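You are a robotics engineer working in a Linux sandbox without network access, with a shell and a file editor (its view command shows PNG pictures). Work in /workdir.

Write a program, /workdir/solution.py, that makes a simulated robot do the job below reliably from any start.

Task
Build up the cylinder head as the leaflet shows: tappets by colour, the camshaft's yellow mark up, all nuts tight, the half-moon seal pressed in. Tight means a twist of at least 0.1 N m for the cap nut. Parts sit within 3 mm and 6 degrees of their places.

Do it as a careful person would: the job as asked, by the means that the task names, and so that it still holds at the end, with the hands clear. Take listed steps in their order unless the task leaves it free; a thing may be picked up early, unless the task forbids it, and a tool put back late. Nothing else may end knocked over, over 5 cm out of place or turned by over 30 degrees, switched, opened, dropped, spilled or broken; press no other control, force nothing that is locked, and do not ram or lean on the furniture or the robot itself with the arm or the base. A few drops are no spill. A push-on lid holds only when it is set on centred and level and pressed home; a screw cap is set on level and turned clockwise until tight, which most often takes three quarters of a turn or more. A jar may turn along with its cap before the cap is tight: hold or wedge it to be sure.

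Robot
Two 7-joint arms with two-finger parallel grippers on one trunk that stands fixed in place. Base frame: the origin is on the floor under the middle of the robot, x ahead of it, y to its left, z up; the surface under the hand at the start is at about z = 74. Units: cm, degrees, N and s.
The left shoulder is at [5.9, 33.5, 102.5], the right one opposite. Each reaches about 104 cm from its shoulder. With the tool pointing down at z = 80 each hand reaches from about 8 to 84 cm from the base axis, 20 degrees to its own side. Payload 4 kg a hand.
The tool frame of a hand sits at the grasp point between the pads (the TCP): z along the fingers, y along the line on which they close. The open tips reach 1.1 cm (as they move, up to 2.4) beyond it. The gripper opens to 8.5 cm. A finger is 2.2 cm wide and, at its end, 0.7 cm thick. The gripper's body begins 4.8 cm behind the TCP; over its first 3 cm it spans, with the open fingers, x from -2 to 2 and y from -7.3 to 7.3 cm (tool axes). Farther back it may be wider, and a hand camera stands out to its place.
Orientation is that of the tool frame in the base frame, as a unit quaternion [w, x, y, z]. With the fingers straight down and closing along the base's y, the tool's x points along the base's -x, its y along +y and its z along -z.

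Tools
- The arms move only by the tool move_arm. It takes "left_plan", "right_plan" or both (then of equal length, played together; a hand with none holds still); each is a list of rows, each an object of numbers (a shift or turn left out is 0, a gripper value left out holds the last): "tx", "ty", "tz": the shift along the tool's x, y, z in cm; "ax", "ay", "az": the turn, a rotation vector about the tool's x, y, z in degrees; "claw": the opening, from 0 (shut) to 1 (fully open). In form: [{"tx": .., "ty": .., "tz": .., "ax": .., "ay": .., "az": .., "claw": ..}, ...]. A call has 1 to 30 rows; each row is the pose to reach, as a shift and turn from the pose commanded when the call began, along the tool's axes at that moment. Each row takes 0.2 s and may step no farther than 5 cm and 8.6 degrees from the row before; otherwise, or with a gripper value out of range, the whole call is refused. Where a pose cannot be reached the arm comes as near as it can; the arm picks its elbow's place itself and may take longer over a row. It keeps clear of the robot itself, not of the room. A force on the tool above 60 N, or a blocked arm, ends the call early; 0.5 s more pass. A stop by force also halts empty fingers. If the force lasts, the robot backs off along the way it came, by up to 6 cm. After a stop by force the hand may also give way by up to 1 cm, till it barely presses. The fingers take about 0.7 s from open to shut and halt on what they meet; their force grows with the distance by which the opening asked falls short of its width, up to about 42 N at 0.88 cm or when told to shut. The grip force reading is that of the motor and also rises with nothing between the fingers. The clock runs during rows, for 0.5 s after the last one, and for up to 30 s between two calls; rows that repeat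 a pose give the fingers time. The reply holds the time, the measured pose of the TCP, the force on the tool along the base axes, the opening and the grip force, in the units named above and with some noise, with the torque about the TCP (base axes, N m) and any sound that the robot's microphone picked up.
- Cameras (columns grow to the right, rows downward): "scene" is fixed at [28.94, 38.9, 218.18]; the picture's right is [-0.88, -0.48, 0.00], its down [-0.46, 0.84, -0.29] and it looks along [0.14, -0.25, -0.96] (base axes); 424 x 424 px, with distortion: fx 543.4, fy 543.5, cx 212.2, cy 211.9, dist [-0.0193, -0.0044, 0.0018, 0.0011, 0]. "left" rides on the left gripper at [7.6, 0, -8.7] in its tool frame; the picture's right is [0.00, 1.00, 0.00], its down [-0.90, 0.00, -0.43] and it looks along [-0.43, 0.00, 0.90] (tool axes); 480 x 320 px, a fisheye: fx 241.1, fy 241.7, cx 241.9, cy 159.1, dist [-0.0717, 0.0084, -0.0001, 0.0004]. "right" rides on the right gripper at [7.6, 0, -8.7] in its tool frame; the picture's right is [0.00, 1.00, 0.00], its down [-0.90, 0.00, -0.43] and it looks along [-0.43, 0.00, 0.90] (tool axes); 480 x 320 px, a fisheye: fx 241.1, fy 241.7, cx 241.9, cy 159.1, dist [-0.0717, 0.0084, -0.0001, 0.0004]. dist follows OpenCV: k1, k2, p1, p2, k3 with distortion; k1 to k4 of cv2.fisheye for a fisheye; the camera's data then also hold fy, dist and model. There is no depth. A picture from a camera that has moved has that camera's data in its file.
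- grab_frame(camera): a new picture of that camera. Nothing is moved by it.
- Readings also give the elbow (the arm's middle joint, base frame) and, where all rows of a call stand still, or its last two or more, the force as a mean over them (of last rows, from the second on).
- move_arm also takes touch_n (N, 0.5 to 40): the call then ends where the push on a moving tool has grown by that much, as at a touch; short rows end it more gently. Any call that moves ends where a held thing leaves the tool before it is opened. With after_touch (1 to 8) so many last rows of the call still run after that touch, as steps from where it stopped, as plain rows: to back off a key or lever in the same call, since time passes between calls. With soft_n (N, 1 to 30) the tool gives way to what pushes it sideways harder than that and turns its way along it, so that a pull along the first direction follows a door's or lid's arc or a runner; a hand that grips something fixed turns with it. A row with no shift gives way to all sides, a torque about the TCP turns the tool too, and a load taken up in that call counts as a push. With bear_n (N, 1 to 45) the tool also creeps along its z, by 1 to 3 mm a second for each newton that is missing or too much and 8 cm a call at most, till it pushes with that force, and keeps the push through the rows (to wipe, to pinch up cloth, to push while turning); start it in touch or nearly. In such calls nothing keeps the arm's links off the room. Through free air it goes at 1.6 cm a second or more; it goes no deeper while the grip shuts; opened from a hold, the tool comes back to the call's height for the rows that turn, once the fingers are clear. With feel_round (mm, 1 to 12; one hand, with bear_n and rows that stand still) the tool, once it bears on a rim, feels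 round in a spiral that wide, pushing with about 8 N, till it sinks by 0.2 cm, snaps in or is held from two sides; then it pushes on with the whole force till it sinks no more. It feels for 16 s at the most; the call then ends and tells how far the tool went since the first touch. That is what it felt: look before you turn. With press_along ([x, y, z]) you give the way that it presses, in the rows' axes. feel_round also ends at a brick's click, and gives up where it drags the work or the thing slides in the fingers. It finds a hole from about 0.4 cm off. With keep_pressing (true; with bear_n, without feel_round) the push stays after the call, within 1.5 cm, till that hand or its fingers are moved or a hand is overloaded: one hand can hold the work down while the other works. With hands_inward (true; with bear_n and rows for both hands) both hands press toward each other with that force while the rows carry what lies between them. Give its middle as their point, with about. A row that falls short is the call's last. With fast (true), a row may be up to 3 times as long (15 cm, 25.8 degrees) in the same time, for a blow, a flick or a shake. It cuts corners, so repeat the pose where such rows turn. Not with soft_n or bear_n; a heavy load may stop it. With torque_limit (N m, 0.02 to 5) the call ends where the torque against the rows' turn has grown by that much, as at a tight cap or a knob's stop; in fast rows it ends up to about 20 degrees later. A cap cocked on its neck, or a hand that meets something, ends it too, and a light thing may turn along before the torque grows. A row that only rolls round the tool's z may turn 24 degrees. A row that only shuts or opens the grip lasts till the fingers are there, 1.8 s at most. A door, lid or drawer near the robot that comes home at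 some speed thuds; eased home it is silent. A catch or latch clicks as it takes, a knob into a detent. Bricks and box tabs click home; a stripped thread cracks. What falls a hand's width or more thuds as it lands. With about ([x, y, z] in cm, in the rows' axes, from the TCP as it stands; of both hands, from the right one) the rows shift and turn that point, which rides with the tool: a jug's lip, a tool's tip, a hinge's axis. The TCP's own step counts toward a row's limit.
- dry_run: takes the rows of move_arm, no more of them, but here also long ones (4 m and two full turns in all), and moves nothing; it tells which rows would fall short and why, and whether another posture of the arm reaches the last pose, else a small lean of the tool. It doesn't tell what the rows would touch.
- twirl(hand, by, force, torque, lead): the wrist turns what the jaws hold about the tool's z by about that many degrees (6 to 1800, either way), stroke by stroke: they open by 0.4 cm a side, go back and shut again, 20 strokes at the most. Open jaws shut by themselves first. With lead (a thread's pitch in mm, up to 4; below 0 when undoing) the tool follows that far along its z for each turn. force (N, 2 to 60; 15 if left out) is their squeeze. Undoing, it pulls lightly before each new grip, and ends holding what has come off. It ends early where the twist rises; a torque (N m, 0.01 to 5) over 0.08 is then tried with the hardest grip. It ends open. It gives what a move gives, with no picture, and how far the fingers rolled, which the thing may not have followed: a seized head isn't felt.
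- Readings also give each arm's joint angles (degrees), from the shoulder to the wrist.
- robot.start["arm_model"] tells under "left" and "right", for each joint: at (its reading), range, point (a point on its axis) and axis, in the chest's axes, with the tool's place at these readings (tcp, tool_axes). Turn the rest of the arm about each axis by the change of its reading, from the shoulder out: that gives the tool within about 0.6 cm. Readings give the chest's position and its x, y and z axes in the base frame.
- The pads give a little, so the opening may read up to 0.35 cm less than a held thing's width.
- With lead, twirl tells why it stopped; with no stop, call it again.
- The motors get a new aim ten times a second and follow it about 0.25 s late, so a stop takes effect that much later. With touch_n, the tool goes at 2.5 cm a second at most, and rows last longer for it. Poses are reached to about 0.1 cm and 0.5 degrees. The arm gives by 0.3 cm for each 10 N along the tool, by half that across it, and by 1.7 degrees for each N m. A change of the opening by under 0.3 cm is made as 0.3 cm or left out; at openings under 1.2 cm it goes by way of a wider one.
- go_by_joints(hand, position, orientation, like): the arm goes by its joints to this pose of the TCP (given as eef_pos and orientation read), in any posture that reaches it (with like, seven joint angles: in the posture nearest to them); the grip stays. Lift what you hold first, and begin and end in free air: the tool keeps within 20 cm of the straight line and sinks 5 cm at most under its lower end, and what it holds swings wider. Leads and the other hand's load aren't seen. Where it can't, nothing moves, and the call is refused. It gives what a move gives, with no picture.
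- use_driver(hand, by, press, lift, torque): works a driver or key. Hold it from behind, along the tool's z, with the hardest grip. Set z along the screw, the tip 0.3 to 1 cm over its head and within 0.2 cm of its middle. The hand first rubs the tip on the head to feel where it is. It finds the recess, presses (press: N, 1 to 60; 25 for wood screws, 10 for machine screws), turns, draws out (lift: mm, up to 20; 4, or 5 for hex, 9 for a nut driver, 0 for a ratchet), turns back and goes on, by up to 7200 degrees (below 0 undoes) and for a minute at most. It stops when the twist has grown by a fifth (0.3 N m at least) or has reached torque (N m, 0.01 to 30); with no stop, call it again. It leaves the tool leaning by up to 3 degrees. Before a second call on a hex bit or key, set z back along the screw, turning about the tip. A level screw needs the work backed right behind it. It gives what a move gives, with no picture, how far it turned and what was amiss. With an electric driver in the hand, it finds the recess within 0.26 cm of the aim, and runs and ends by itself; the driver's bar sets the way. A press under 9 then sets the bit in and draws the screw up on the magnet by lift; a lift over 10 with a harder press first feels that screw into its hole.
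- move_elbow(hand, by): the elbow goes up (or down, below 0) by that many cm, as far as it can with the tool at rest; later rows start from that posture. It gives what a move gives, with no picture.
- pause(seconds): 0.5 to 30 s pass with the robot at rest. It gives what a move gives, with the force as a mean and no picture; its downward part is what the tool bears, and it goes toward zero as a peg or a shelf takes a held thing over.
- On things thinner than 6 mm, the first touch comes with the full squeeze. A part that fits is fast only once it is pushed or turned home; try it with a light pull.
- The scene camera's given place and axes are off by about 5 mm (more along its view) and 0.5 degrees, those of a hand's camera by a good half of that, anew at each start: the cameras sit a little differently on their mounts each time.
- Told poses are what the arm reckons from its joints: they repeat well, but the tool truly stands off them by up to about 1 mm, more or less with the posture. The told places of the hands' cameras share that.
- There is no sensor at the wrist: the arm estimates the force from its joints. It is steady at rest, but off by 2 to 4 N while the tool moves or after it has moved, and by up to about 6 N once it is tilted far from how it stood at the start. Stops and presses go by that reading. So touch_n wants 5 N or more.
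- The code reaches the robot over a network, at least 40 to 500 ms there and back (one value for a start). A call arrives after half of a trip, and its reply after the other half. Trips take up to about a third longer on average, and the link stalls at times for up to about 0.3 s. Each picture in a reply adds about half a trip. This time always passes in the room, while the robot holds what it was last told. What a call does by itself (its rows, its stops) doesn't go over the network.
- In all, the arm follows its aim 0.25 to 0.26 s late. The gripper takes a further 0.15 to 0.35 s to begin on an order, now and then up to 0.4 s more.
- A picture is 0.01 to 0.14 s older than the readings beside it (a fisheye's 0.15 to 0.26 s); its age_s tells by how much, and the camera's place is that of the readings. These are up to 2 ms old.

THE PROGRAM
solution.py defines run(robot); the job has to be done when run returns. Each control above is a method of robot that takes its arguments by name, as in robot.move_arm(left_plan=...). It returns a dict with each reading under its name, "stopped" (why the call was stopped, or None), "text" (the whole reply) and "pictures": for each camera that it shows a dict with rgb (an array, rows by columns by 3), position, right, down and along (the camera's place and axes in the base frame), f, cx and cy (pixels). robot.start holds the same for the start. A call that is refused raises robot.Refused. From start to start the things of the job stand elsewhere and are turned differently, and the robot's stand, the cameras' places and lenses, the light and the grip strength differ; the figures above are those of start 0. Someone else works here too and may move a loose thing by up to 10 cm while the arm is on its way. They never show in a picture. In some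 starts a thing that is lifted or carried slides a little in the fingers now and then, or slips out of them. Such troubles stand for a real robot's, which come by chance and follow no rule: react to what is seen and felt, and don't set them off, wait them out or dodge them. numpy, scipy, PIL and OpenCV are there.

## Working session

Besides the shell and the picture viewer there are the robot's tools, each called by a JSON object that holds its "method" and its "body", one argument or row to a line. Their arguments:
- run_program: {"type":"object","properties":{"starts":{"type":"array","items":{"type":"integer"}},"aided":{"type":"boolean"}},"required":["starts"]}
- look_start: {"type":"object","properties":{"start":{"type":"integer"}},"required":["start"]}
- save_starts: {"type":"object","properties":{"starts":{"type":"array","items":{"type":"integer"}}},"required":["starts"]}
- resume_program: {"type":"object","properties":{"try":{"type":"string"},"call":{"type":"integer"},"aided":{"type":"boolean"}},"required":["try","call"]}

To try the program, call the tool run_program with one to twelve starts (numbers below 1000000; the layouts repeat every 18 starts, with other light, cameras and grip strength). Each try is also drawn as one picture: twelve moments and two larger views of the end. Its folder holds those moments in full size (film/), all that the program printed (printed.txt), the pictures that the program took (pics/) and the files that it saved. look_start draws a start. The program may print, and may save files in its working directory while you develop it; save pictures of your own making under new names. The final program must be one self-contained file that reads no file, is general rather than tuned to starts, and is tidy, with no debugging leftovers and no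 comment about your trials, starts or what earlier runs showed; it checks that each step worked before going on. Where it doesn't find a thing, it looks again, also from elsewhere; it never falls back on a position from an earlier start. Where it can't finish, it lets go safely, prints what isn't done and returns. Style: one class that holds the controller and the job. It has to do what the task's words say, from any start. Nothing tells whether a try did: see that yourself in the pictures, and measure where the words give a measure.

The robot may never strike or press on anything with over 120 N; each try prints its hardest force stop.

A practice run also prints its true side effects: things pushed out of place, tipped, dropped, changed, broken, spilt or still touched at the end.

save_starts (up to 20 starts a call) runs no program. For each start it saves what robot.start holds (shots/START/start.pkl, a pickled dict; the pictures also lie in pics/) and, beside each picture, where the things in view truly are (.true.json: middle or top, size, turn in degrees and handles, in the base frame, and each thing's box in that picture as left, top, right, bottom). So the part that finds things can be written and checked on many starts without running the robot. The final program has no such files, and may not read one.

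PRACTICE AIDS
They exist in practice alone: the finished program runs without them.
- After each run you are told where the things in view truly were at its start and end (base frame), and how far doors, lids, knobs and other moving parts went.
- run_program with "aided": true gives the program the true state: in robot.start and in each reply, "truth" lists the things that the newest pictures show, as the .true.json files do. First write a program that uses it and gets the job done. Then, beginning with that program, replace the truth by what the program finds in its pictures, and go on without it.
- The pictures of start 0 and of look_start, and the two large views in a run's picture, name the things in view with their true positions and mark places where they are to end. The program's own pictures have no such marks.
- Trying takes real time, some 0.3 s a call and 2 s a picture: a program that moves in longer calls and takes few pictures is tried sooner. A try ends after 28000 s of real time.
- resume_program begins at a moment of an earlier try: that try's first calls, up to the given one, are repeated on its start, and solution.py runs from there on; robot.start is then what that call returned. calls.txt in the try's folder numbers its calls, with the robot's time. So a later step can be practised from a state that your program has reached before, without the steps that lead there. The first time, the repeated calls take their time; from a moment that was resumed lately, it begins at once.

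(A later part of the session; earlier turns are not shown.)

```bash
cd /workdir && ./brief.sh 011 && wc -l p*.py dev.py && cat build.sh brief.sh lg.sh
```

```text
== 011_start1 real 339.6874029636383 sim 379.3 relays 3
 #261 blocked [0.02,-0.06,0.33] [-0.3,-0.3,-5.5]
 #267 blocked [0.03,-0.01,0.33] [0.9,0.8,-4.6]
 #273 blocked [-0.0,0.01,0.31] [0.7,0.8,-4.9]
 #274 MISHAP camshaft the camshaft did not go into its place
[275-274 t379] choose_spot [{left {camshaft yaw=100.5 pitch=0.0 roll=1.0 [35.22,1.93,77.4] score=0.49} grip(0,180,0) offset=[-0.03,0.0,1.57] twist=-180 opening=2.2 size=1
[274-274 t379] recover [] RAISED KeyError('camshaft')
KeyError: 'camshaft'
== 011_start2 real 1024.655642747879 sim 1099.4 relays 8
 #181 MISHAP red tappet in bore 3 the red is no longer where it was seen
 #396 mark {roll=0.0 shift=0.1 score=0.3}
 #658 HOLD [-0.16,0.0,0.0] 1.16 0.0 1.27
 #667 MISHAP nut 5 the nut is no longer where it was seen
 #783 seal touch [-0.02,-0.07,0.17]
 !! call 784 move_arm  | heard snap
 #787 seal touch [0.01,-0.05,0.05]
== 011_start3 real 816.5026261806488 sim 841.2 relays 3
 #120 HOLD [0.08,-0.07,-0.0] 1.0 0.0 2.67
 #122 blocked [-0.04,0.02,1.48] [0.2,0.3,-0.1]
 #128 blocked [-0.03,0.02,1.47] [1.6,-0.9,-0.7]
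 #132 HOLD [0.07,-0.07,0.0] 1.0 0.0 2.67
 #159 blocked [-0.0,-0.02,1.39] [2.1,-1.0,1.0]
 #191 blocked [0.02,0.02,1.4] [1.7,-0.3,-0.5]
 #326 mark {roll=2.0 shift=0.05 score=0.3}
 #517 HOLD [-0.12,0.0,-0.0] 1.09 0.0 1.27
 #551 blocked [0.01,-0.0,1.69] [-0.3,-0.8,0.4]
 #602 HOLD [0.04,0.13,0.0] 1.1 2.61 3.69
 #606 HOLD [-0.02,0.12,0.0] 1.13 1.86 3.81
 #615 seal touch [0.05,0.0,0.12]
 !! call 615 move_arm  | heard snap
 #618 seal touch [0.07,0.0,-0.0]
== 011_start4 real 62.70676064491272 sim 93.0 relays 0
 raise Trouble(f"the {hand} camera could not be calibrated")
<run_path>.Trouble: the right camera could not be calibrated
  206 p1_geom.py
  134 p2_vision.py
  141 p2b_parts.py
   73 p2c_shaft.py
  136 p2d_bench.py
  358 p3_robot.py
  243 p4_work.py
   11 pics.py
   69 dev.py
 1371 total
#!/bin/bash
# build.sh TWIRL [tape upto]
cd /workdir
cat p1_geom.py p2_vision.py p2b_parts.py p2c_shaft.py p2d_bench.py p3_robot.py p4_work.py dev.py > solution.py
echo "TWIRL = ${1:-1200}" >> solution.py
if [ -n "$2" ]; then echo "def run(robot): dev_run(robot, pickle.load(open('/workdir/runs/$2/tape.pkl','rb')), $3)" >> solution.py
else echo "def run(robot): dev_run(robot)" >> solution.py; fi
python3 -c "import ast;ast.parse(open('solution.py').read())"
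#!/bin/bash
# brief.sh NNN : the notable lines of a batch
for d in /workdir/runs/$1_start*; do echo "== $(basename $d) $(tail -1 $d/log.txt) relays $(grep -c choose_spot $d/log.txt)"
grep -e MISHAP -e HOLD -e blocked -e '!! call' -e Error -e Trouble -e ' mark ' -e 'seal touch' -e NOTE $d/log.txt | sed -e 's/   */ /' | cut -c1-${2:-170} | head -${3:-14}; done
#!/bin/bash
# lg.sh run from to
grep -v -e ' dots ' -e '\] pick .*-> None' /workdir/runs/$1/log.txt | sed -e 's/ score=[0-9.-]*//g' -e 's/ yaw=/ y/g' -e 's/   */  /' | sed -n "${2:-1},${3:-9999}p" | cut -c1-${4:-200}
```

```bash
cd /workdir && cat p1_geom.py p3_robot.py
```

```text
"""Builds up a cylinder head: tappets, camshaft, bearing caps, cap nuts and half-moon seal.

Units are cm, degrees and N. The head's frame has u along the camshaft toward its flange, v across
it away from the robot and z up from the floor. A tool's heading is the direction of its x axis,
the side on which its camera sits.
"""
from itertools import combinations, product
from types import SimpleNamespace as Record

import cv2
import numpy as np
from scipy.ndimage import gaussian_filter, gaussian_filter1d
from scipy.optimize import least_squares
from scipy.spatial.transform import Rotation

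UP = np.array([0., 0., 1.])
HANDS = ("left", "right")
SIDE = {"left": 1., "right": -1.}

# The robot.
FULL_OPENING = 8.5
UPPER_ARM, FOREARM, WRIST_TO_TCP = 42.1, 31.4, 30.95
ARM_REACH = (30., 72.3)
CAMERA_IN_TOOL = np.array([7.6, 0., -8.6])
CAMERA_TILT = 25.5
TRAVEL_Z, HOVER = 95., 11.

# The head.
TABLE_Z, FLOOR_Z, BORE_Z, RIM_Z, STUD_Z = 74., 81.8, 80.1, 84.2, 87.85
HEAD_HALF = (16., 6.4)
SADDLES = (-8.8, 0., 8.8)
BORES = [(u + du, colour) for u in SADDLES for du, colour in ((-2.6, "red"), (2.6, "blue"))]
DOT_V, DOT_RADIUS = -2.8, .5
STUD_V = 2.45
NOTCH_U = -15.6

# The parts. A part's point is the middle of its top face; the camshaft's lies on its axis, where it is gripped.
TAPPETS = ("red", "blue")
SIZE = {"red": (2.7, 2.7, 2.6), "blue": (3., 3., 2.6), "cap": (7.4, 1.8, 2.), "nut": (1.8, 1.8, 1.4), "seal": (3.7, 1.6, 1.8)}
HOLDER_LIFT = {"red": .8, "blue": .8, "seal": 1.}
DISC_RADIUS = {"red": .95, "blue": 1.1}
HOLE_RADIUS = {"cap": .45, "nut": .4}
SHAFT_RADIUS, FLANGE_RADIUS, REST_Z = 1.1, 2.4, 77.4
SHAFT_TIP, SHAFT_MARK, SHAFT_SEAT_U = -18.2, 13.3, 4.4
SHAFT_BARE = np.r_[-17.6, -17, -14.6:-11.5:.75, -9.3, -8.3, -5.8:-2.7:.75, -.6, 0, .6, 4.4, 8.5:11.6:.75]


def leaflet_steps():
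    """The seats of each step, with the height of the part's point when it enters, when it rests and when it is home."""
    def seat(kind, name, u, v, entry, rest, home):
        return Record(kind=kind, name=name, u=u, v=v, entry=entry, rest=rest, z=home, done=False)

    return [[seat(colour, f"{colour} tappet in bore {k}", u, 0., 84.4, 82.7, 82.7) for k, (u, colour) in enumerate(BORES, 1)],
            [seat("camshaft", "camshaft", SHAFT_SEAT_U, 0., 86., RIM_Z, RIM_Z)],
            [seat("cap", f"bearing cap {k}", u, 0., 89.85, 86.2, 86.2) for k, u in enumerate(SADDLES, 1)],
            [seat("nut", f"nut {k}", u, v, 89.25, 88.4, 87.6) for k, (u, v) in enumerate(product(SADDLES, (-STUD_V, STUD_V)), 1)],
            [seat("seal", "half-moon seal", NOTCH_U, 0., 85.3, 84.6, 84.15)]]


# ---------------------------------------------------------------- geometry

def changed(record, **fields):
    return Record(**{**vars(record), **fields})


def wrap(angle, period=360.):
    return (angle + period / 2) % period - period / 2


def unit(angle):
    return np.array([np.cos(np.radians(angle)), np.sin(np.radians(angle)), 0.])


def bearing(vector):
    return float(np.degrees(np.arctan2(vector[1], vector[0])))


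def turn(vector):
    return Rotation.from_rotvec(vector, degrees=True).as_matrix()


def turn_of(matrix):
    return Rotation.from_matrix(matrix).as_rotvec(degrees=True)


def at_height(point, z):
    return np.array([point[0], point[1], z], float)


def flat_distance(a, b):
    return float(np.hypot(a[0] - b[0], a[1] - b[1]))


def tool_axes(heading, tilt=0., lean=0.):
    """A tool that points down. Tilt swings the fingers toward the heading, lean across it."""
    return turn(UP * heading) @ np.diag([1., -1., -1.]) @ turn([0, tilt, 0]) @ turn([lean, 0, 0])


def heading_and_swing(axes):
    """Splits a tool's axes into its heading and the turn that swings it off the vertical."""
    normal = np.cross(-UP, axes[:, 2])
    size = np.linalg.norm(normal)
    swing = normal / max(size, 1e-9) * np.degrees(np.arctan2(size, -axes[2, 2]))
    return bearing(turn(-swing) @ axes[:, 0]), swing


def line(start, end, step, turn_step=8., spin=None):
    """Poses along a straight line; `spin` is the change of heading, where it isn't the shortest."""
    (heading, swing), (last_heading, last_swing) = heading_and_swing(start[1]), heading_and_swing(end[1])
    spin = wrap(last_heading - heading) if spin is None else spin
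    angle = (abs(spin) + np.linalg.norm(last_swing - swing))
    count = int(np.ceil(max(np.linalg.norm(end[0] - start[0]) / step, angle / turn_step, 1e-6)))
    return [(start[0] + (end[0] - start[0]) * k, turn(swing + (last_swing - swing) * k) @ tool_axes(heading + spin * k))
            for k in np.arange(1, count + 1) / count]


def tip_reach(opening):
    """How far the finger tips stand beyond the TCP."""
    return float(np.sqrt(5.71 ** 2 - (opening / 2 - .55) ** 2) - 3.26)


def on_head(head, u, v, z):
    return head.origin + u * unit(head.yaw + 90) + v * unit(head.yaw) + z * UP


def head_coordinates(head, point):
    offset = np.asarray(point) - head.origin
    return offset @ unit(head.yaw + 90), offset @ unit(head.yaw)


# ---------------------------------------------------------------- cameras

def make_view(picture, mount=np.zeros(6), balance=np.ones(3)):
    """A fisheye picture with its colours balanced and its told pose corrected by `mount`."""
    left, _, right = np.linalg.svd(np.array([picture[k] for k in ("right", "down", "along")], float).T)
    told = Record(place=np.array(picture["position"], float), axes=left @ right)
    view = Record(told=told, rgb=picture["rgb"].astype(np.float32) * balance.astype(np.float32),
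                  focal=np.array([picture["f"], picture["fy"]]), middle=np.array([picture["cx"], picture["cy"]]),
                  dist=np.array(picture["dist"], float))
    return remounted(view, mount)


def remounted(view, mount):
    told = view.told
    return changed(view, place=told.place + told.axes @ mount[:3], axes=told.axes @ turn(mount[3:]))


def distortion(view, angle):
    return 1 + angle ** 2 * np.polyval(view.dist[::-1], angle ** 2)


def project(view, points):
    local = (np.asarray(points, float) - view.place) @ view.axes
    off_axis = np.hypot(local[..., 0], local[..., 1]) + 1e-12
    angle = np.arctan2(off_axis, local[..., 2])
    return local[..., :2] * (angle * distortion(view, angle) / off_axis)[..., None] * view.focal + view.middle


def rays(view, pixels):
    plane = (np.asarray(pixels, float) - view.middle) / view.focal
    bent = np.hypot(plane[..., 0], plane[..., 1]) + 1e-12
    angle = bent
    for _ in range(10):
        angle = bent / distortion(view, angle)
    return np.concatenate([plane * (np.sin(angle) / bent)[..., None], np.cos(angle)[..., None]], -1) @ view.axes.T


def slide_to_height(view, point, z):
    """The point at height z that the camera sees in line with this one."""
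    ray = np.asarray(point) - view.place
    return view.place + ray * ((z - view.place[2]) / ray[..., 2])[..., None]


def sample(view, points):
    pixels = project(view, points).astype(np.float32)
    return cv2.remap(view.rgb, pixels[..., 0], pixels[..., 1], cv2.INTER_CUBIC)


def in_picture(view, points, margin=4, past_fingers=False):
    """Whether points fall on the usable part of the picture, clear of the gripper's body or its open fingers too."""
    pixels = project(view, points)
    x, y = np.abs(pixels[..., 0] - view.middle[0]), pixels[..., 1]
    hidden = (y > 290) | ((y > 232) & (x > 62) & (x < 205))
    if past_fingers:
        hidden |= (y > 178) & (x > 68) & (x < y - 66)
    return (y > margin) & (np.hypot(x, y - view.middle[1]) < 236 - margin) & ~hidden


def crossing(sights):
    """The point nearest to the lines of sight, each given as (camera place, point seen)."""
    normal, total = np.zeros((3, 3)), np.zeros(3)
    for place, point in sights:
        ray = (point - place) / np.linalg.norm(point - place)
        across = np.eye(3) - np.outer(ray, ray)
        normal += across
        total += across @ place
    return np.linalg.lstsq(normal, total, rcond=None)[0]


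def plan_view(view, centre, half, scale):
    """The picture as seen from straight above, true to scale on the level plane through `centre`."""
    steps = np.arange(-half, half, 1 / scale)
    x, y = np.meshgrid(steps, steps)
    points = np.stack([x, y, 0 * x], -1) + centre
    return Record(rgb=sample(view, points), points=points, valid=in_picture(view, points), scale=scale)



class Mishap(Exception):
    """A try at a step went wrong; it may be made again."""


class Trouble(Exception):
    """A step cannot be done."""


class HeadBuilder:
    """Controls both arms and builds up the cylinder head."""

    def __init__(self, robot):
        self.robot = robot
        self.reading = robot.start
        chest = np.array(robot.start["chest position"], float)
        self.shoulder = {hand: chest + robot.start["arm_model"][hand]["point"][1] for hand in HANDS}
        self.mount = {hand: np.zeros(6) for hand in HANDS}
        self.balance = {hand: colour_balance(robot.start["pictures"][hand]) for hand in HANDS}
        self.parked = set()
        self.head, self.head_for = None, {}
        self.bench, self.holders, self.leaflet = None, [], []
        self.loose, self.held = [], None
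        self.steps = leaflet_steps()

    # ------------------------------------------------------------ arms

    def pose(self, hand):
        w, x, y, z = self.reading[hand + "_orientation"]
        return np.array(self.reading[hand + "_eef_pos"], float), Rotation.from_quat([x, y, z, w]).as_matrix()

    def opening(self, hand):
        return self.reading[hand + "_opening"]

    def outward(self, hand, point):
        return bearing(point - self.shoulder[hand])

    def wrist(self, point, axes):
        return point - WRIST_TO_TCP * axes[:, 2]

    def wrist_roll(self, hand, point, axes):
        """The roll that the wrist needs for a pose: 0 with the camera outward, 180 at the joint's limit."""
        return wrap(heading_and_swing(axes)[0] - self.outward(hand, self.wrist(point, axes)))

    def present_roll(self, hand):
        joint = -SIDE[hand] * self.reading[hand + "_joint angles"][6]
        return joint + wrap(self.wrist_roll(hand, *self.pose(hand)) - joint)

    def reachable(self, hand, point, axes, spare=0.):
        """Whether the arm can take a pose with its elbow up and every joint within its range."""
        arm = self.wrist(point, axes) - self.shoulder[hand]
        length = np.linalg.norm(arm)
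        if not ARM_REACH[0] + spare < length < ARM_REACH[1] - spare:
            return False
        bend = np.degrees(np.arccos((FOREARM ** 2 + length ** 2 - UPPER_ARM ** 2) / (2 * FOREARM * length)))
        slope = np.radians(np.degrees(np.arcsin(arm[2] / length)) - bend)
        forearm = np.cos(slope) * unit(bearing(arm)) + np.sin(slope) * UP
        wrist_bend = np.degrees(np.arccos(forearm @ axes[:, 2]))
        return wrist_bend < 110 and abs(self.wrist_roll(hand, point, axes)) < 165

    def within_reach(self, hand, point, axes):
        """The point, drawn toward the shoulder if the arm is too short for it."""
        arm = self.wrist(point, axes) - self.shoulder[hand]
        excess = np.hypot(arm[0], arm[1]) - np.sqrt(ARM_REACH[1] ** 2 - arm[2] ** 2)
        return point - max(excess, 0) * unit(bearing(arm))

    def play(self, hand, poses, opening=None, **options):
        """Runs through poses given in the base frame, in as few calls as may be. Tells if it was stopped."""
        while poses:
            start, axes = self.pose(hand)
            rows = []
            for point, target in poses[:30]:
                swing = turn_of(axes.T @ target)
                if rows and np.linalg.norm(swing) > 160:
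                    break
                row = dict(zip(("tx", "ty", "tz", "ax", "ay", "az"), np.r_[axes.T @ (point - start), swing].tolist()))
                if opening is not None:
                    row["claw"] = min(opening / FULL_OPENING, 1.)
                rows.append(row)
            self.reading = self.robot.move_arm(**{hand + "_plan": rows}, **options)
            if self.reading["stopped"]:
                return True
            poses = poses[len(rows):]
            if poses:
                poses = line(self.pose(hand), poses[0], 4.5)[:-1] + poses
        return False

    def move(self, hand, point, axes=None, step=3., opening=None):
        start = self.pose(hand)
        if self.play(hand, line(start, (point, start[1] if axes is None else axes), step), opening):
            raise Mishap(f"a move of the {hand} arm was stopped: {self.reading['stopped']}")

    def feel(self, hand, point, axes=None, step=.25, force=7.):
        """Moves till the tool touches something. Tells if it did."""
        start = self.pose(hand)
        return self.play(hand, line(start, (point, start[1] if axes is None else axes), step), touch_n=force)

    def draw_back(self, hand, distance):
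        point, axes = self.pose(hand)
        self.move(hand, point - distance * axes[:, 2], step=2.)

    def set_jaws(self, hand, opening):
        self.play(hand, [self.pose(hand)], opening)

    def route(self, hand, point, axes, step, turn_step):
        """Up, across clear of the leaflet with the wrist turning the way that its joint allows, and down."""
        start, end = self.pose(hand), (point, axes)
        above_start, above_end = ((self.within_reach(hand, at_height(p, max(TRAVEL_Z, p[2])), a), a) for p, a in (start, end))
        swept = wrap(self.outward(hand, point) - self.outward(hand, start[0]))
        wanted = self.wrist_roll(hand, *end) - self.present_roll(hand) + swept
        spin = wanted + wrap(heading_and_swing(axes)[0] - heading_and_swing(start[1])[0] - wanted)
        for bow in (0, 5, 10, 15, 20):
            across = line(above_start, above_end, step / (1 + bow / 10), turn_step, spin)
            bows = bow * np.sin(np.linspace(0, np.pi, len(across) + 1))[1:]
            across = [(self.within_reach(hand, p - b * unit(0), a), a) for (p, a), b in zip(across, bows)]
            gaps = clearance(carried(gripper_points(FULL_OPENING), [above_start] + across), self.leaflet)
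            if len(across) < 4 or gaps.min() >= min(3, gaps[0] - .5, gaps[-1] - .5):
                break
        up = line(start, above_start, 4.) + [above_start] if above_start[0][2] > start[0][2] + .3 else []
        down = [above_end] + line(above_end, end, 4.) if above_end[0][2] > point[2] + .3 else []
        return up + across + down

    def go(self, hand, point, axes, opening=None):
        brisk = self.held is None
        poses = self.route(hand, point, axes, *((8., 16.) if brisk else (3.5, 7.)))
        if self.play(hand, poses, opening, fast=brisk):
            raise Mishap(f"the {hand} arm was stopped on its way: {self.reading['stopped']}")

    def travel(self, hand, point, axes, opening=None):
        """Takes a hand to a pose over the bench, with the other one out of its way."""
        self.park(HANDS[hand == "left"])
        if self.held is None and self.twisted(hand):
            self.park(hand)
        self.parked.discard(hand)
        self.go(hand, point, axes, opening)
        if abs(self.reading[hand + "_joint angles"][2]) > 45:
            self.reading = self.robot.move_elbow(hand=hand, by=20)
        if np.linalg.norm(self.pose(hand)[0] - point) > 1.5:
            raise Mishap(f"the {hand} arm fell short")

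    def twisted(self, hand):
        """Whether the arm has drifted far from its plain posture with the elbow up."""
        joints = self.reading[hand + "_joint angles"]
        return abs(joints[0] + SIDE[hand] * self.outward(hand, self.wrist(*self.pose(hand)))) > 85 or abs(joints[4]) > 120

    def park(self, hand):
        if hand in self.parked and not self.twisted(hand):
            return
        point, axes = np.array([38., 62 * SIDE[hand], 103.]), tool_axes(-20 * SIDE[hand])
        self.go(hand, point, axes)
        if self.twisted(hand):
            x, y, z, w = Rotation.from_matrix(axes).as_quat()
            self.reading = self.robot.go_by_joints(hand=hand, position=point.tolist(), orientation=[w, x, y, z],
                                                   like=[-42, 17, 0, 91, 0, 72, 62])
        self.parked.add(hand)

    # ------------------------------------------------------------ looking

    def look(self, hand):
        self.reading = self.robot.pause(seconds=.6)
        picture = self.robot.grab_frame(camera=hand)["pictures"][hand]
        return make_view(picture, self.mount[hand], self.balance[hand])

    def viewpoint(self, hand, target, distance, heading, tilt):
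        """A pose that aims the camera at a target, as near to this tilt and distance as the arm takes with ease."""
        best, least = None, np.inf
        for slant, further, pull in product(range(-10, 56, 5), (0, 5, 10), (0, 5, 10, 20, -5, -10, -20)):
            cost = abs(slant - tilt) + 2 * further + 4 * abs(pull)
            axes = tool_axes(heading, slant)
            sight = axes @ turn([0, -CAMERA_TILT, 0]) @ UP
            point = target - (distance + further) * sight - axes @ CAMERA_IN_TOOL - pull * unit(self.outward(hand, target))
            arm = self.wrist(point, axes) - self.shoulder[hand]
            if cost < least and point[2] > TRAVEL_Z - 2 and np.hypot(arm[0], arm[1]) > 27 + .4 * arm[2] and self.reachable(hand, point, axes, 1.):
                if clearance(carried(gripper_points(FULL_OPENING), [(point, axes)]), self.leaflet)[0] > 3:
                    best, least = (point, axes), cost
        return best

    def look_at(self, hand, target, distance, heading=None, tilt=CAMERA_TILT):
        """A view of a target, in a list that is empty if the arm can't get one."""
        pose = self.viewpoint(hand, target, distance, self.outward(hand, target) if heading is None else heading, tilt)
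        if pose is None:
            return []
        self.travel(hand, *pose, FULL_OPENING)
        return [self.look(hand)]

    def locate_head(self):
        views = [make_view(self.robot.start["pictures"][hand], balance=self.balance[hand]) for hand in HANDS]
        for hand, x, y in (("right", 55, -5), ("left", 55, 10), ("right", 45, -15), ("left", 65, 0), ("left", 45, 15), (None, 0, 0)):
            self.head = find_head(views)
            if self.head:
                return
            views += self.look_at(hand, np.array([x, y, TABLE_Z]), 44) if hand else []
        raise Trouble("the head was not found")

    def overview(self, hand):
        """Views from high up of the hand's half of the bench."""
        side, views = SIDE[hand], []
        for u, v in ((6, -15), (4, 11), (23, 10), (42, 17), (45, -6), (25, -12)):
            target = on_head(self.head, u * side, v, TABLE_Z)
            views += self.look_at(hand, target, 42, self.outward(hand, target) + 15 * side)
        return views

    def calibrate(self, hand, views):
        """Learns how the hand's camera sits, and where this arm finds the head, from views of the dots."""
        side = SIDE[hand]
        stations = ((2, 25, 130, 0), (1, 25, 60, 0), (0, 27, 0, 25), (2, 25, -50, 0), (3, 25, -125, 0),
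                    (0, 30, 90, 15), (0, 30, -90, 15), (5, 32, 20, 10), (-4, 28, 30, 20))
        sightings = [(view, see_dots(view, self.head)) for view in views]
        for count, (u, distance, roll, tilt) in enumerate(stations, 1):
            target = on_head(self.head, u * side, DOT_V, FLOOR_Z)
            for view in self.look_at(hand, target, distance, self.outward(hand, target) + roll * side, tilt):
                sightings.append((view, see_dots(view, self.head)))
            if count >= 5 and sum(len(dots) >= 2 for _, dots in sightings[len(views):]) >= 5:
                mount, head, error = fit_mount(sightings, self.head)
                if error < .6:
                    self.mount[hand], self.head_for[hand], self.head = mount, head, head
                    return [remounted(view, mount) for view, _ in sightings]
        raise Trouble(f"the {hand} camera could not be calibrated")

    def survey(self):
        """Finds the head, what stands around it and the loose parts."""
        self.locate_head()
        views = [view for hand in ("right", "left") for view in self.calibrate(hand, self.overview(hand))]
        self.bench = map_bench(views)
        self.holders, self.leaflet = wooden_holders(self.bench), leaflet(self.bench, self.head)
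        self.list_parts(views)

    def list_parts(self, views):
        """Lists the parts that are not yet fitted."""
        plans = [plan_view(view, at_height(view.place, TABLE_Z + 2.2), 38, 7) for view in views]
        missing = {seat.kind for step in self.steps for seat in step if not seat.done}
        self.loose = []
        for kind in sorted(missing, key=lambda kind: kind != "camshaft"):
            sights = [(view, seen) for view, plan in zip(views, plans) for seen in spot(view, plan, kind)]
            found = [thing for thing in match_sights(sights, TABLE_Z - 1, TABLE_Z + 6.5) if self.lies_free(thing.point)]
            if kind == "camshaft":
                shafts = [shaft_from_mark(views, thing.point) for thing in sorted(found, key=lambda thing: -thing.point[2])[:3]]
                self.loose += [changed(shaft, failed=set()) for shaft in sorted(shafts, key=lambda shaft: shaft.score)[-1:]]
            else:
                self.loose += [part for part in (self.standing(kind, thing) for thing in found) if part]

    def forget(self, part):
        self.loose = [other for other in self.loose if other is not part]

    def lies_free(self, point):
        """Whether a thing seen here is neither a picture on the leaflet nor a gleam on the camshaft."""
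        return clearance(point[None], self.leaflet + [part_box(part) for part in self.loose if part.kind == "camshaft"]) > 0

    def standing(self, kind, thing):
        """A part that stands where a thing was seen, on the bench or in its holder; None if it is too high for that."""
        top = TABLE_Z + SIZE[kind][2]
        if clearance(at_height(thing.point, TABLE_Z)[None], self.holders) < -1.3:
            top += HOLDER_LIFT.get(kind, 0)
        if thing.point[2] < top + 1:
            return Record(kind=kind, point=at_height(thing.point, top), yaw=thing.yaw, failed=set())

    def find_again(self, view, part):
        """Brings a part's place up to date from a view from above. It may have been moved."""
        plan = plan_view(view, part.point, 14, 10)
        others = [other for other in self.loose if other is not part and other.kind == part.kind]
        for seen in sorted(spot(view, plan, part.kind), key=lambda seen: flat_distance(seen.point, part.point)):
            guess = self.standing(part.kind, seen) if flat_distance(seen.point, part.point) > 1.5 else changed(part, yaw=seen.yaw)
            if guess is None or not self.lies_free(guess.point) or any(flat_distance(seen.point, o.point) < 1.3 for o in others):
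                continue
            below_top = .6 if part.kind == "nut" else 0.
            guess.point = slide_to_height(view, seen.point, guess.point[2] - below_top) + below_top * UP
            exact = measure(view, guess)
            if exact:
                part.point, part.yaw = exact.point, exact.yaw
                return
        self.forget(part)
        raise Mishap(f"the {part.kind} is no longer where it was seen")

    def examine_shaft(self, hand, shaft):
        """Measures the loose camshaft's pose and the roll of its mark."""
        heading = self.head.yaw + wrap(shaft.yaw + 90 - self.head.yaw, 180)
        along = shaft_axes(shaft)[0]
        views = self.look_at(hand, shaft.point + 11 * along, 26, heading) + self.look_at(hand, shaft.point - 2 * along, 27, heading)
        fit, mark = shaft, None
        for reach in (1.5, .5) if views else ():
            fit = fit_shaft(views, fit, reach)
            mark = fit_mark(views, fit)
            if mark:
                fit.point = fit.point + mark.shift * shaft_axes(fit)[0]
        if mark is None or fit.score < .25:
            self.forget(shaft)
            raise Mishap("the camshaft is no longer where it was seen")
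        shaft.point, shaft.yaw, shaft.roll = fit.point, fit.yaw, mark.roll

    # ------------------------------------------------------------ planning

    def obstacles(self, part):
        """All that the gripper must keep off when it takes this part."""
        holders = [b for b in self.holders if clearance(at_height(part.point, TABLE_Z)[None], [b]) > -1.3]
        if part.kind == "seal" and len(holders) < len(self.holders):
            holders.append(box(part.point - .1 * UP, part.yaw, 5.5, .4))
        return head_boxes(self.head) + self.leaflet + holders + [part_box(other) for other in self.loose if other is not part]

    def rate_grips(self, hand, part, ways, obstacles):
        """The grips that a hand can reach and see into, each with its room to spare and a score."""
        ways = [grip for grip in ways if all(self.reachable(hand, *grip_pose(part, grip, back), .5) for back in (0, HOVER))]
        near = [b for b in obstacles if clearance(part.point[None], [b]) < 28]
        tall = [b for b in near if b.point[2] > part.point[2] + 2]
        rated = []
        for width in {grip.width for grip in ways}:
            alike = [grip for grip in ways if grip.width == width]
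            body = gripper_points(min(width + JAW_MARGIN, FULL_OPENING))
            swept = np.concatenate([body - back * UP for back in (0, HOVER / 2, HOVER)])
            rooms = clearance(carried(swept, [grip_pose(part, grip) for grip in alike]), near)
            cameras = carried(CAMERA_IN_TOOL[None], [grip_pose(part, grip, 2) for grip in alike])[:, 0]
            ends = [part.point + side * (STUD_V if part.kind == "cap" else 0) * unit(part.yaw) for side in (-1, 1)]
            sights = clearance(np.concatenate([np.linspace(end, cameras, 12)[2:] for end in ends]).swapaxes(0, 1), tall)
            for grip, room, sight in zip(alike, rooms, sights):
                point, axes = grip_pose(part, grip)
                roll = abs(self.wrist_roll(hand, point, axes))
                score = min(room, 1.2) - abs(grip.tilt) / 100 - abs(grip.shift) / 2 - roll / 600 - (roll > 145) * .3
                if room > 0 and sight > .7:
                    rated.append(Record(hand=hand, part=part, grip=grip, room=room, score=score))
        return rated

    def fitting_hands(self, seat):
        return [hand for hand in HANDS if self.reachable(hand, on_head(self.head, seat.u, seat.v, 93.), tool_axes(0), .8)]

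    def choose_grasp(self, seat, parts, hands=HANDS):
        """The best grasp that leads straight to the seat, or else the best with which to bring a part nearer."""
        fitters, options = self.fitting_hands(seat), []
        for direct in (True, False):
            for part, hand in product(parts, hands):
                if direct and hand not in fitters:
                    continue
                ways = [grip for grip in grips(part.kind) if (grip.fitting or not direct) and (hand, grip.key) not in part.failed]
                options += self.rate_grips(hand, part, ways, self.obstacles(part))
            options = [option for option in options if option.room > .3 or not direct]
            if options:
                own_side = lambda option: .1 * SIDE[option.hand] * np.sign(option.part.point[1])
                return changed(max(options, key=lambda option: option.score + own_side(option)), direct=direct)
        raise Trouble(f"no {seat.kind} can be gripped")

    def choose_spot(self, hold, takers, avoid=()):
        """A pose in which to set the held part down on bare mat, from which one of the takers can fit it."""
        bench = self.bench
        bare = cv2.distanceTransform(bench.mat.astype(np.uint8), cv2.DIST_L2, 5) / bench.scale
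        spots = bench.points[::4, ::4][bare[::4, ::4] > 3]
        spots = spots[head_coordinates(self.head, spots)[1] > -20]
        obstacles = self.obstacles(changed(hold.part, point=np.zeros(3)))
        room = clearance(spots[:, None], obstacles + [box(point, 0, 2, 2) for point in avoid])
        worth = np.minimum(room, 4 + SIZE[hold.part.kind][0] / 2) - np.linalg.norm(spots - self.pose(hold.hand)[0], axis=1) / 40
        fitting = [grip for grip in grips(hold.part.kind) if grip.fitting]
        for spot_ in spots[np.argsort(-worth)]:
            near = [hand for hand in takers if self.reachable(hand, at_height(spot_, 88), tool_axes(self.outward(hand, spot_)), 1.5)]
            for roll in (0, 45, -45, 90, -90, 135, -135) if near else ():
                yaw = self.outward(hold.hand, spot_) + roll - heading_and_swing(hold.grip.axes)[0]
                part = changed(hold.part, point=spot_ + SIZE[hold.part.kind][2] * UP, yaw=yaw)
                if any(option.room > 1 for option in self.rate_grips(hold.hand, part, [hold.grip], obstacles)) and \
                        any(option.room > 1 for hand in near for option in self.rate_grips(hand, part, fitting, obstacles)):
                    return part
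        raise Trouble("there is no free spot on the bench")
```

```bash
cd /workdir && cat p4_work.py dev.py
```

```text
    # ------------------------------------------------------------ picking up and setting down

    def approach(self, seat):
        """Brings a hand over a part for this seat, looks at the part and settles on a grasp."""
        parts = [part for part in self.loose if part.kind == seat.kind]
        grasp = self.choose_grasp(seat, parts)
        hand, part = grasp.hand, grasp.part
        if part.kind == "camshaft":
            self.examine_shaft(hand, part)
            grasp = self.choose_grasp(seat, [part], [hand])
            self.travel(hand, *grip_pose(part, grasp.grip, HOVER), FULL_OPENING)
            return grasp
        self.travel(hand, *grip_pose(part, grasp.grip, HOVER), FULL_OPENING)
        self.find_again(self.look(hand), part)
        grasp = self.choose_grasp(seat, [part])
        point, axes = grip_pose(part, grasp.grip, HOVER)
        if grasp.hand != hand or np.linalg.norm(point - self.pose(hand)[0]) > 1 or np.linalg.norm(turn_of(axes.T @ self.pose(hand)[1])) > 8:
            self.travel(grasp.hand, point, axes, FULL_OPENING)
        return grasp

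    def refine(self, view, part):
        """Takes the part's exact place from a view from just above it."""
        if part.kind == "camshaft":
            seen = fit_shaft([view], part, .6)
            seen = changed(seen, yaw=part.yaw) if seen.score > .15 else None
        else:
            seen = measure(view, part)
        if seen is None or flat_distance(seen.point, part.point) > .8:
            raise Mishap(f"the {part.kind} is not under the fingers")
        part.point = seen.point
        if part.kind not in TAPPETS:
            part.yaw += wrap(seen.yaw - part.yaw, 60 if part.kind == "nut" else 180)

    def pick(self, grasp):
        hand, part, grip = grasp.hand, grasp.part, grasp.grip
        gap = min(grip.width + JAW_MARGIN, FULL_OPENING)
        self.move(hand, *grip_pose(part, grip, 4.5 if part.kind == "camshaft" else 2.8), step=2., opening=gap)
        self.refine(self.look(hand), part)
        self.move(hand, *grip_pose(part, grip, 3.5 if part.kind == "camshaft" else 1.8))
        point, axes = grip_pose(part, grip)
        if self.feel(hand, point, axes, .4, 8.) and np.linalg.norm(self.pose(hand)[0] - point) > .25:
            part.failed.add((hand, grip.key))
            raise Mishap(f"the fingers met something on their way to the {part.kind}")
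        self.set_jaws(hand, grip.width - .5 if part.kind == "seal" else 0.)
        if not -.4 < self.opening(hand) - grip.width < .15:
            raise Mishap(f"the {part.kind} was not gripped squarely")
        view = self.look(hand)
        point, axes = self.pose(hand)
        offset = axes.T @ (part.point - point) * [1, 0, 1]
        self.forget(part)
        self.held = Record(hand=hand, part=part, grip=grip, offset=offset, twist=-grip.key[1], opening=self.opening(hand), size=1.)
        seen = self.see_held(view) if grip.fitting else None
        if seen:
            note("grip", axes.T @ (seen.point - point) - offset, seen.size, wrap(seen.yaw - self.held_part().yaw, 60), self.opening(hand))
            self.held.offset, self.held.size = axes.T @ (seen.point - point), seen.size
        self.move(hand, *grip_pose(part, grip, HOVER), step=1.5)

    def held_part(self):
        """The held part as it should stand now."""
        point, axes = self.pose(self.held.hand)
        return changed(self.held.part, point=point + axes @ self.held.offset, yaw=heading_and_swing(axes)[0] + self.held.twist)

    def see_held(self, view):
        part = self.held_part()
        if part.kind == "camshaft":
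            return changed(part, size=1.)
        return measure_held_nut(view, part) if part.kind == "nut" else measure(view, part)

    def check_hold(self, view):
        """Makes sure that the part is still in the hand, and follows it if it has slid."""
        hold = self.held
        if self.opening(hold.hand) < hold.opening - .3:
            self.held = None
            raise Mishap(f"the {hold.part.kind} has slipped out of the fingers")
        seen = self.see_held(view)
        point, axes = self.pose(hold.hand)
        if seen is None:
            note("HOLD unseen")
            if hold.grip.fitting:
                raise Mishap(f"the {hold.part.kind} has shifted in the fingers")
            return
        slide = axes.T @ (seen.point - point) - hold.offset
        note("HOLD" if np.linalg.norm(slide) > .1 else "hold", slide, seen.size / hold.size, wrap(seen.yaw - self.held_part().yaw, 60), self.opening(hold.hand))

    def let_go(self, margin=.7):
        hold, self.held = self.held, None
        self.set_jaws(hold.hand, min(hold.grip.width + margin, FULL_OPENING))

    def set_down(self, takers):
        """Stands the held part on a free spot of the bench."""
        hold = self.held
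        part = self.choose_spot(hold, takers)
        self.travel(hold.hand, *grip_pose(part, hold.grip, HOVER))
        self.check_hold(self.look(hold.hand))
        self.move(hold.hand, *grip_pose(part, hold.grip, 3.), step=2.)
        point, axes = grip_pose(part, hold.grip)
        self.feel(hold.hand, point + UP, axes, .5)
        self.feel(hold.hand, point - .4 * UP, axes, .15, 6.)
        stands = self.held_part()
        self.loose.append(changed(part, point=at_height(stands.point, part.point[2]), yaw=stands.yaw, failed=set()))
        self.let_go(JAW_MARGIN)
        self.draw_back(hold.hand, HOVER)

    def fetch(self, seat):
        """Ends with a part for this seat in a hand that can fit it."""
        for _ in range(3):
            if not any(part.kind == seat.kind for part in self.loose):
                self.list_parts(self.overview("right") + self.overview("left"))
            if not any(part.kind == seat.kind for part in self.loose):
                break
            grasp = self.approach(seat)
            self.pick(grasp)
            if grasp.direct:
                return
            self.set_down(self.fitting_hands(seat))
        raise Mishap(f"no {seat.kind} could be fetched")

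    # ------------------------------------------------------------ fitting

    def seat_place(self, hand, seat, view=None):
        """Where this arm finds a seat, corrected by the nearest dots in a view."""
        head = self.head_for[hand]
        place = on_head(head, seat.u, seat.v, seat.z)
        dots, total, weights = dot_places(head), np.zeros(3), .05
        for number, pixel in see_dots(view, head) if view else ():
            miss = slide_to_height(view, view.place + rays(view, pixel), FLOOR_Z) - dots[number]
            if np.linalg.norm(miss) < .4:
                weight = 1 / (1 + (flat_distance(dots[number], place) / 6) ** 2)
                total, weights = total + weight * miss, weights + weight
        note("dots", total / weights, weights)
        return place + total / weights

    def fitting_axes(self, seat):
        """The tool's axes that bring the held part into line with its seat."""
        hold, yaw = self.held, self.head_for[self.held.hand].yaw
        outward = self.outward(hold.hand, on_head(self.head, seat.u, seat.v, 0))
        if seat.kind == "nut":
            return tool_axes(outward)
        heading = yaw + 90 if seat.kind in TAPPETS else yaw + (90 if seat.kind == "camshaft" else 0) - hold.twist
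        return tool_axes(outward + wrap(heading - outward, 360 if seat.kind == "camshaft" else 180))

    def insert(self, seat):
        """Lowers the held part into or onto its seat till it touches there."""
        hold = self.held
        hand, axes = hold.hand, self.fitting_axes(seat)
        over_studs = STUD_Z + 1.2 + (2.1 if seat.kind == "camshaft" else SIZE[seat.kind][2])

        def tool_at(place, z):
            return at_height(place, z) - axes @ hold.offset

        self.travel(hand, tool_at(self.seat_place(hand, seat), over_studs), axes)
        view = self.look(hand)
        self.check_hold(view)
        place = self.seat_place(hand, seat, view)
        self.move(hand, tool_at(place, over_studs - .4), axes)
        for _ in range(3):
            if not self.feel(hand, tool_at(place, seat.entry + .4), axes, .5):
                view = self.look(hand)
                self.check_hold(view)
                place = self.seat_place(hand, seat, view)
                note("off", self.held_part().point - place, turn_of(self.pose(hand)[1] @ axes.T))
                self.move(hand, tool_at(place, seat.entry + .25), axes)
                note("off", self.held_part().point - place, turn_of(self.pose(hand)[1] @ axes.T))
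                self.feel(hand, tool_at(place, seat.rest - .35), axes, .2)
                note("in", self.held_part().point - at_height(place, seat.rest), self.reading[hand + "_force"])
                if self.held_part().point[2] < seat.rest + .2:
                    return
            note("blocked", self.held_part().point - place, self.reading[hand + "_force"])
            self.draw_back(hand, 1.)
        raise Mishap(f"the {seat.name} did not go into its place")

    def tighten(self, hand):
        """Runs the held nut down its stud till it is tight."""
        self.held = None
        start = self.pose(hand)[0][2]
        for _ in range(3):
            self.reading = self.robot.twirl(hand=hand, by=TWIRL, force=25, torque=.25, lead=1.25)
            note("twirl", self.reading["stopped"], self.pose(hand)[0][2] - start, heading_and_swing(self.pose(hand)[1])[1], self.opening(hand))
            if self.reading["stopped"] or TWIRL < 500:
                return

    def press_seal(self, hand, seat):
        """Presses on the seal with the shut fingers till it snaps home."""
        axes = self.pose(hand)[1]
        home = self.seat_place(hand, seat) + tip_reach(0) * UP
        self.move(hand, home + 2.5 * UP, axes, opening=0.)
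        self.set_jaws(hand, 0.)
        self.feel(hand, home - .2 * UP, axes, .2, 6.)
        note("seal touch", self.pose(hand)[0] - home)
        for force in (20, 30, 38, 45):
            self.play(hand, [self.pose(hand)] * 6, bear_n=force)
            note("seal", force, self.pose(hand)[0] - home, self.reading[hand + "_force"], self.reading.get("heard"))
            if "snap" in str(self.reading.get("heard")):
                break
        self.draw_back(hand, 1.)
        self.feel(hand, home - .5 * UP, axes, .15, 6.)
        note("seal touch", self.pose(hand)[0] - home)

    def fit(self, seat):
        self.fetch(seat)
        hand = self.held.hand
        self.insert(seat)
        if seat.kind == "nut":
            self.tighten(hand)
        else:
            self.let_go()
        self.draw_back(hand, 3.)
        view = self.look(hand)
        if seat.kind == "camshaft":
            shaft = Record(kind="camshaft", point=self.seat_place(hand, seat), yaw=self.head_for[hand].yaw + 90, pitch=0., roll=0.)
            note("mark", fit_mark(self.look_at(hand, shaft.point + 11 * unit(shaft.yaw), 24), shaft))
        elif seat.kind not in ("cap", "nut"):
            place = self.seat_place(hand, seat)
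            seen = measure(view, Record(kind=seat.kind, point=place, yaw=self.head.yaw))
            note("seated", seen and seen.point - place, seen)
        if seat.kind == "seal":
            self.press_seal(hand, seat)

    def recover(self):
        """Brings the hands into a safe state after a mishap."""
        for hand in set(HANDS) - self.parked:
            if self.held is None:
                self.set_jaws(hand, min(self.opening(hand) + JAW_MARGIN, FULL_OPENING))
            if self.pose(hand)[0][2] < 88:
                self.draw_back(hand, HOVER)
        if self.held:
            self.set_down(HANDS)

    def build(self):
        self.survey()
        for step in self.steps:
            for seat in sorted(step, key=lambda seat: len(self.fitting_hands(seat))):
                for _ in range(4):
                    try:
                        self.fit(seat)
                        seat.done = True
                        break
                    except Mishap as mishap:
                        note("MISHAP", seat.name, mishap)
                        self.recover()
        for hand in HANDS:
            self.park(hand)


# ======== dev only
import pickle, time, os, functools, traceback
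LOG = None
def log(*a): print(*a, file=LOG, flush=True)
def note(*a): log('      #%d' % len(PX.log), *[fmt(x) for x in a])
class Proxy:
    def __init__(s, robot, tape=None, upto=None):
        s.r = robot; s.log = []; s.tape = tape; s.upto = upto; s.t0 = time.time()
        s.start = tape[0] if tape else robot.start
        s.log.append(dict(s.start)); s.Refused = getattr(robot, 'Refused', RuntimeError); s.t = 0
    def __getattr__(s, name):
        def call(**kw):
            n = len(s.log)
            if s.tape and n <= s.upto:
                if n >= len(s.tape): raise EOFError('tape end')
                nm, k, out = s.tape[n]
                if nm != name: raise EOFError('tape diverged at %d: %s vs %s' % (n, nm, name))
            else:
                out = getattr(s.r, name)(**kw)
                out = {k: ({c: dict(p) for c, p in v.items()} if k == 'pictures' else v) for k, v in out.items()}
            s.log.append((name, kw, out)); s.t = out.get('t', s.t)
            st = out.get('stopped') or ''
            if (st and 'as much as was asked' not in st) or out.get('heard'): log('   !! call', n, name, st[:200], '| heard', out.get('heard'))
            extra = [l for l in out.get('text', '').split('\n') if l and not l.startswith(('left', 'right', 'chest', 't:', 'stopped', 'heard'))]
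            if extra and name not in ('grab_frame', 'move_elbow'): log('   .. call', n, name, [e[:200] for e in extra])
            return out
        return call
    def dump(s):
        pickle.dump(s.log, open('tape.pkl', 'wb'))
def fmt(x):
    if isinstance(x, np.ndarray): return str(np.round(x.astype(float), 2).tolist()).replace(', ', ',') if x.size <= 6 else 'arr'
    if isinstance(x, (float, np.floating)): return round(float(x), 2)
    if isinstance(x, Record):
        d = vars(x)
        if 'rgb' in d: return 'view'
        if 'entry' in d: return x.name
        if 'key' in d: return 'grip%s%s' % (str(x.key).replace(' ', ''), ' shift' if x.shift else '')
        return '{' + ' '.join('%s' % fmt(v) if k in ('kind', 'point', 'hand', 'part', 'grip') else '%s=%s' % (k, fmt(v)) for k, v in d.items() if k not in ('points', 'axes', 'failed')) + '}'
    if isinstance(x, (list, tuple)): return '[' + ','.join(str(fmt(v)) for v in x) + ']' if len(x) <= 7 else 'list%d' % len(x)
    return x
PX = None
def traced(f, name, skip, args=True):
    @functools.wraps(f)
    def g(*a, **k):
        n = len(PX.log)
        try: r = f(*a, **k)
        except Exception as e:
            log('[%d-%d t%d] %s %s RAISED %r' % (n, len(PX.log) - 1, PX.t, name, fmt(a[skip:]), e)); raise
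        log(('[%d-%d t%d] %s %s -> %s' % (n, len(PX.log) - 1, PX.t, name, fmt(a[skip:]) if args else '', fmt(r)))[:330]); return r
    return g
def trace(methods, funcs=''):
    for m in methods.split(): setattr(HeadBuilder, m, traced(getattr(HeadBuilder, m), m, 1))
    for m in funcs.split(): globals()[m] = traced(globals()[m], m, 9)
def dev_run(robot, tape=None, upto=None, main=None):
    global PX, LOG
    LOG = open('log.txt', 'w')
    PX = Proxy(robot, tape, upto)
    trace('approach pick choose_spot fit recover examine_shaft', 'fit_mount')
    old = HeadBuilder.list_parts
    def lp(s, v):
        old(s, v); log('parts', ' '.join(fmt(p) for p in s.loose))
    HeadBuilder.list_parts = lp
    j = HeadBuilder(PX)
    try: (main or HeadBuilder.build)(j)
    except Exception: log(traceback.format_exc()); print(traceback.format_exc()[-400:])
    finally:
        PX.dump(); log('real', time.time() - PX.t0, 'sim', PX.t)
```

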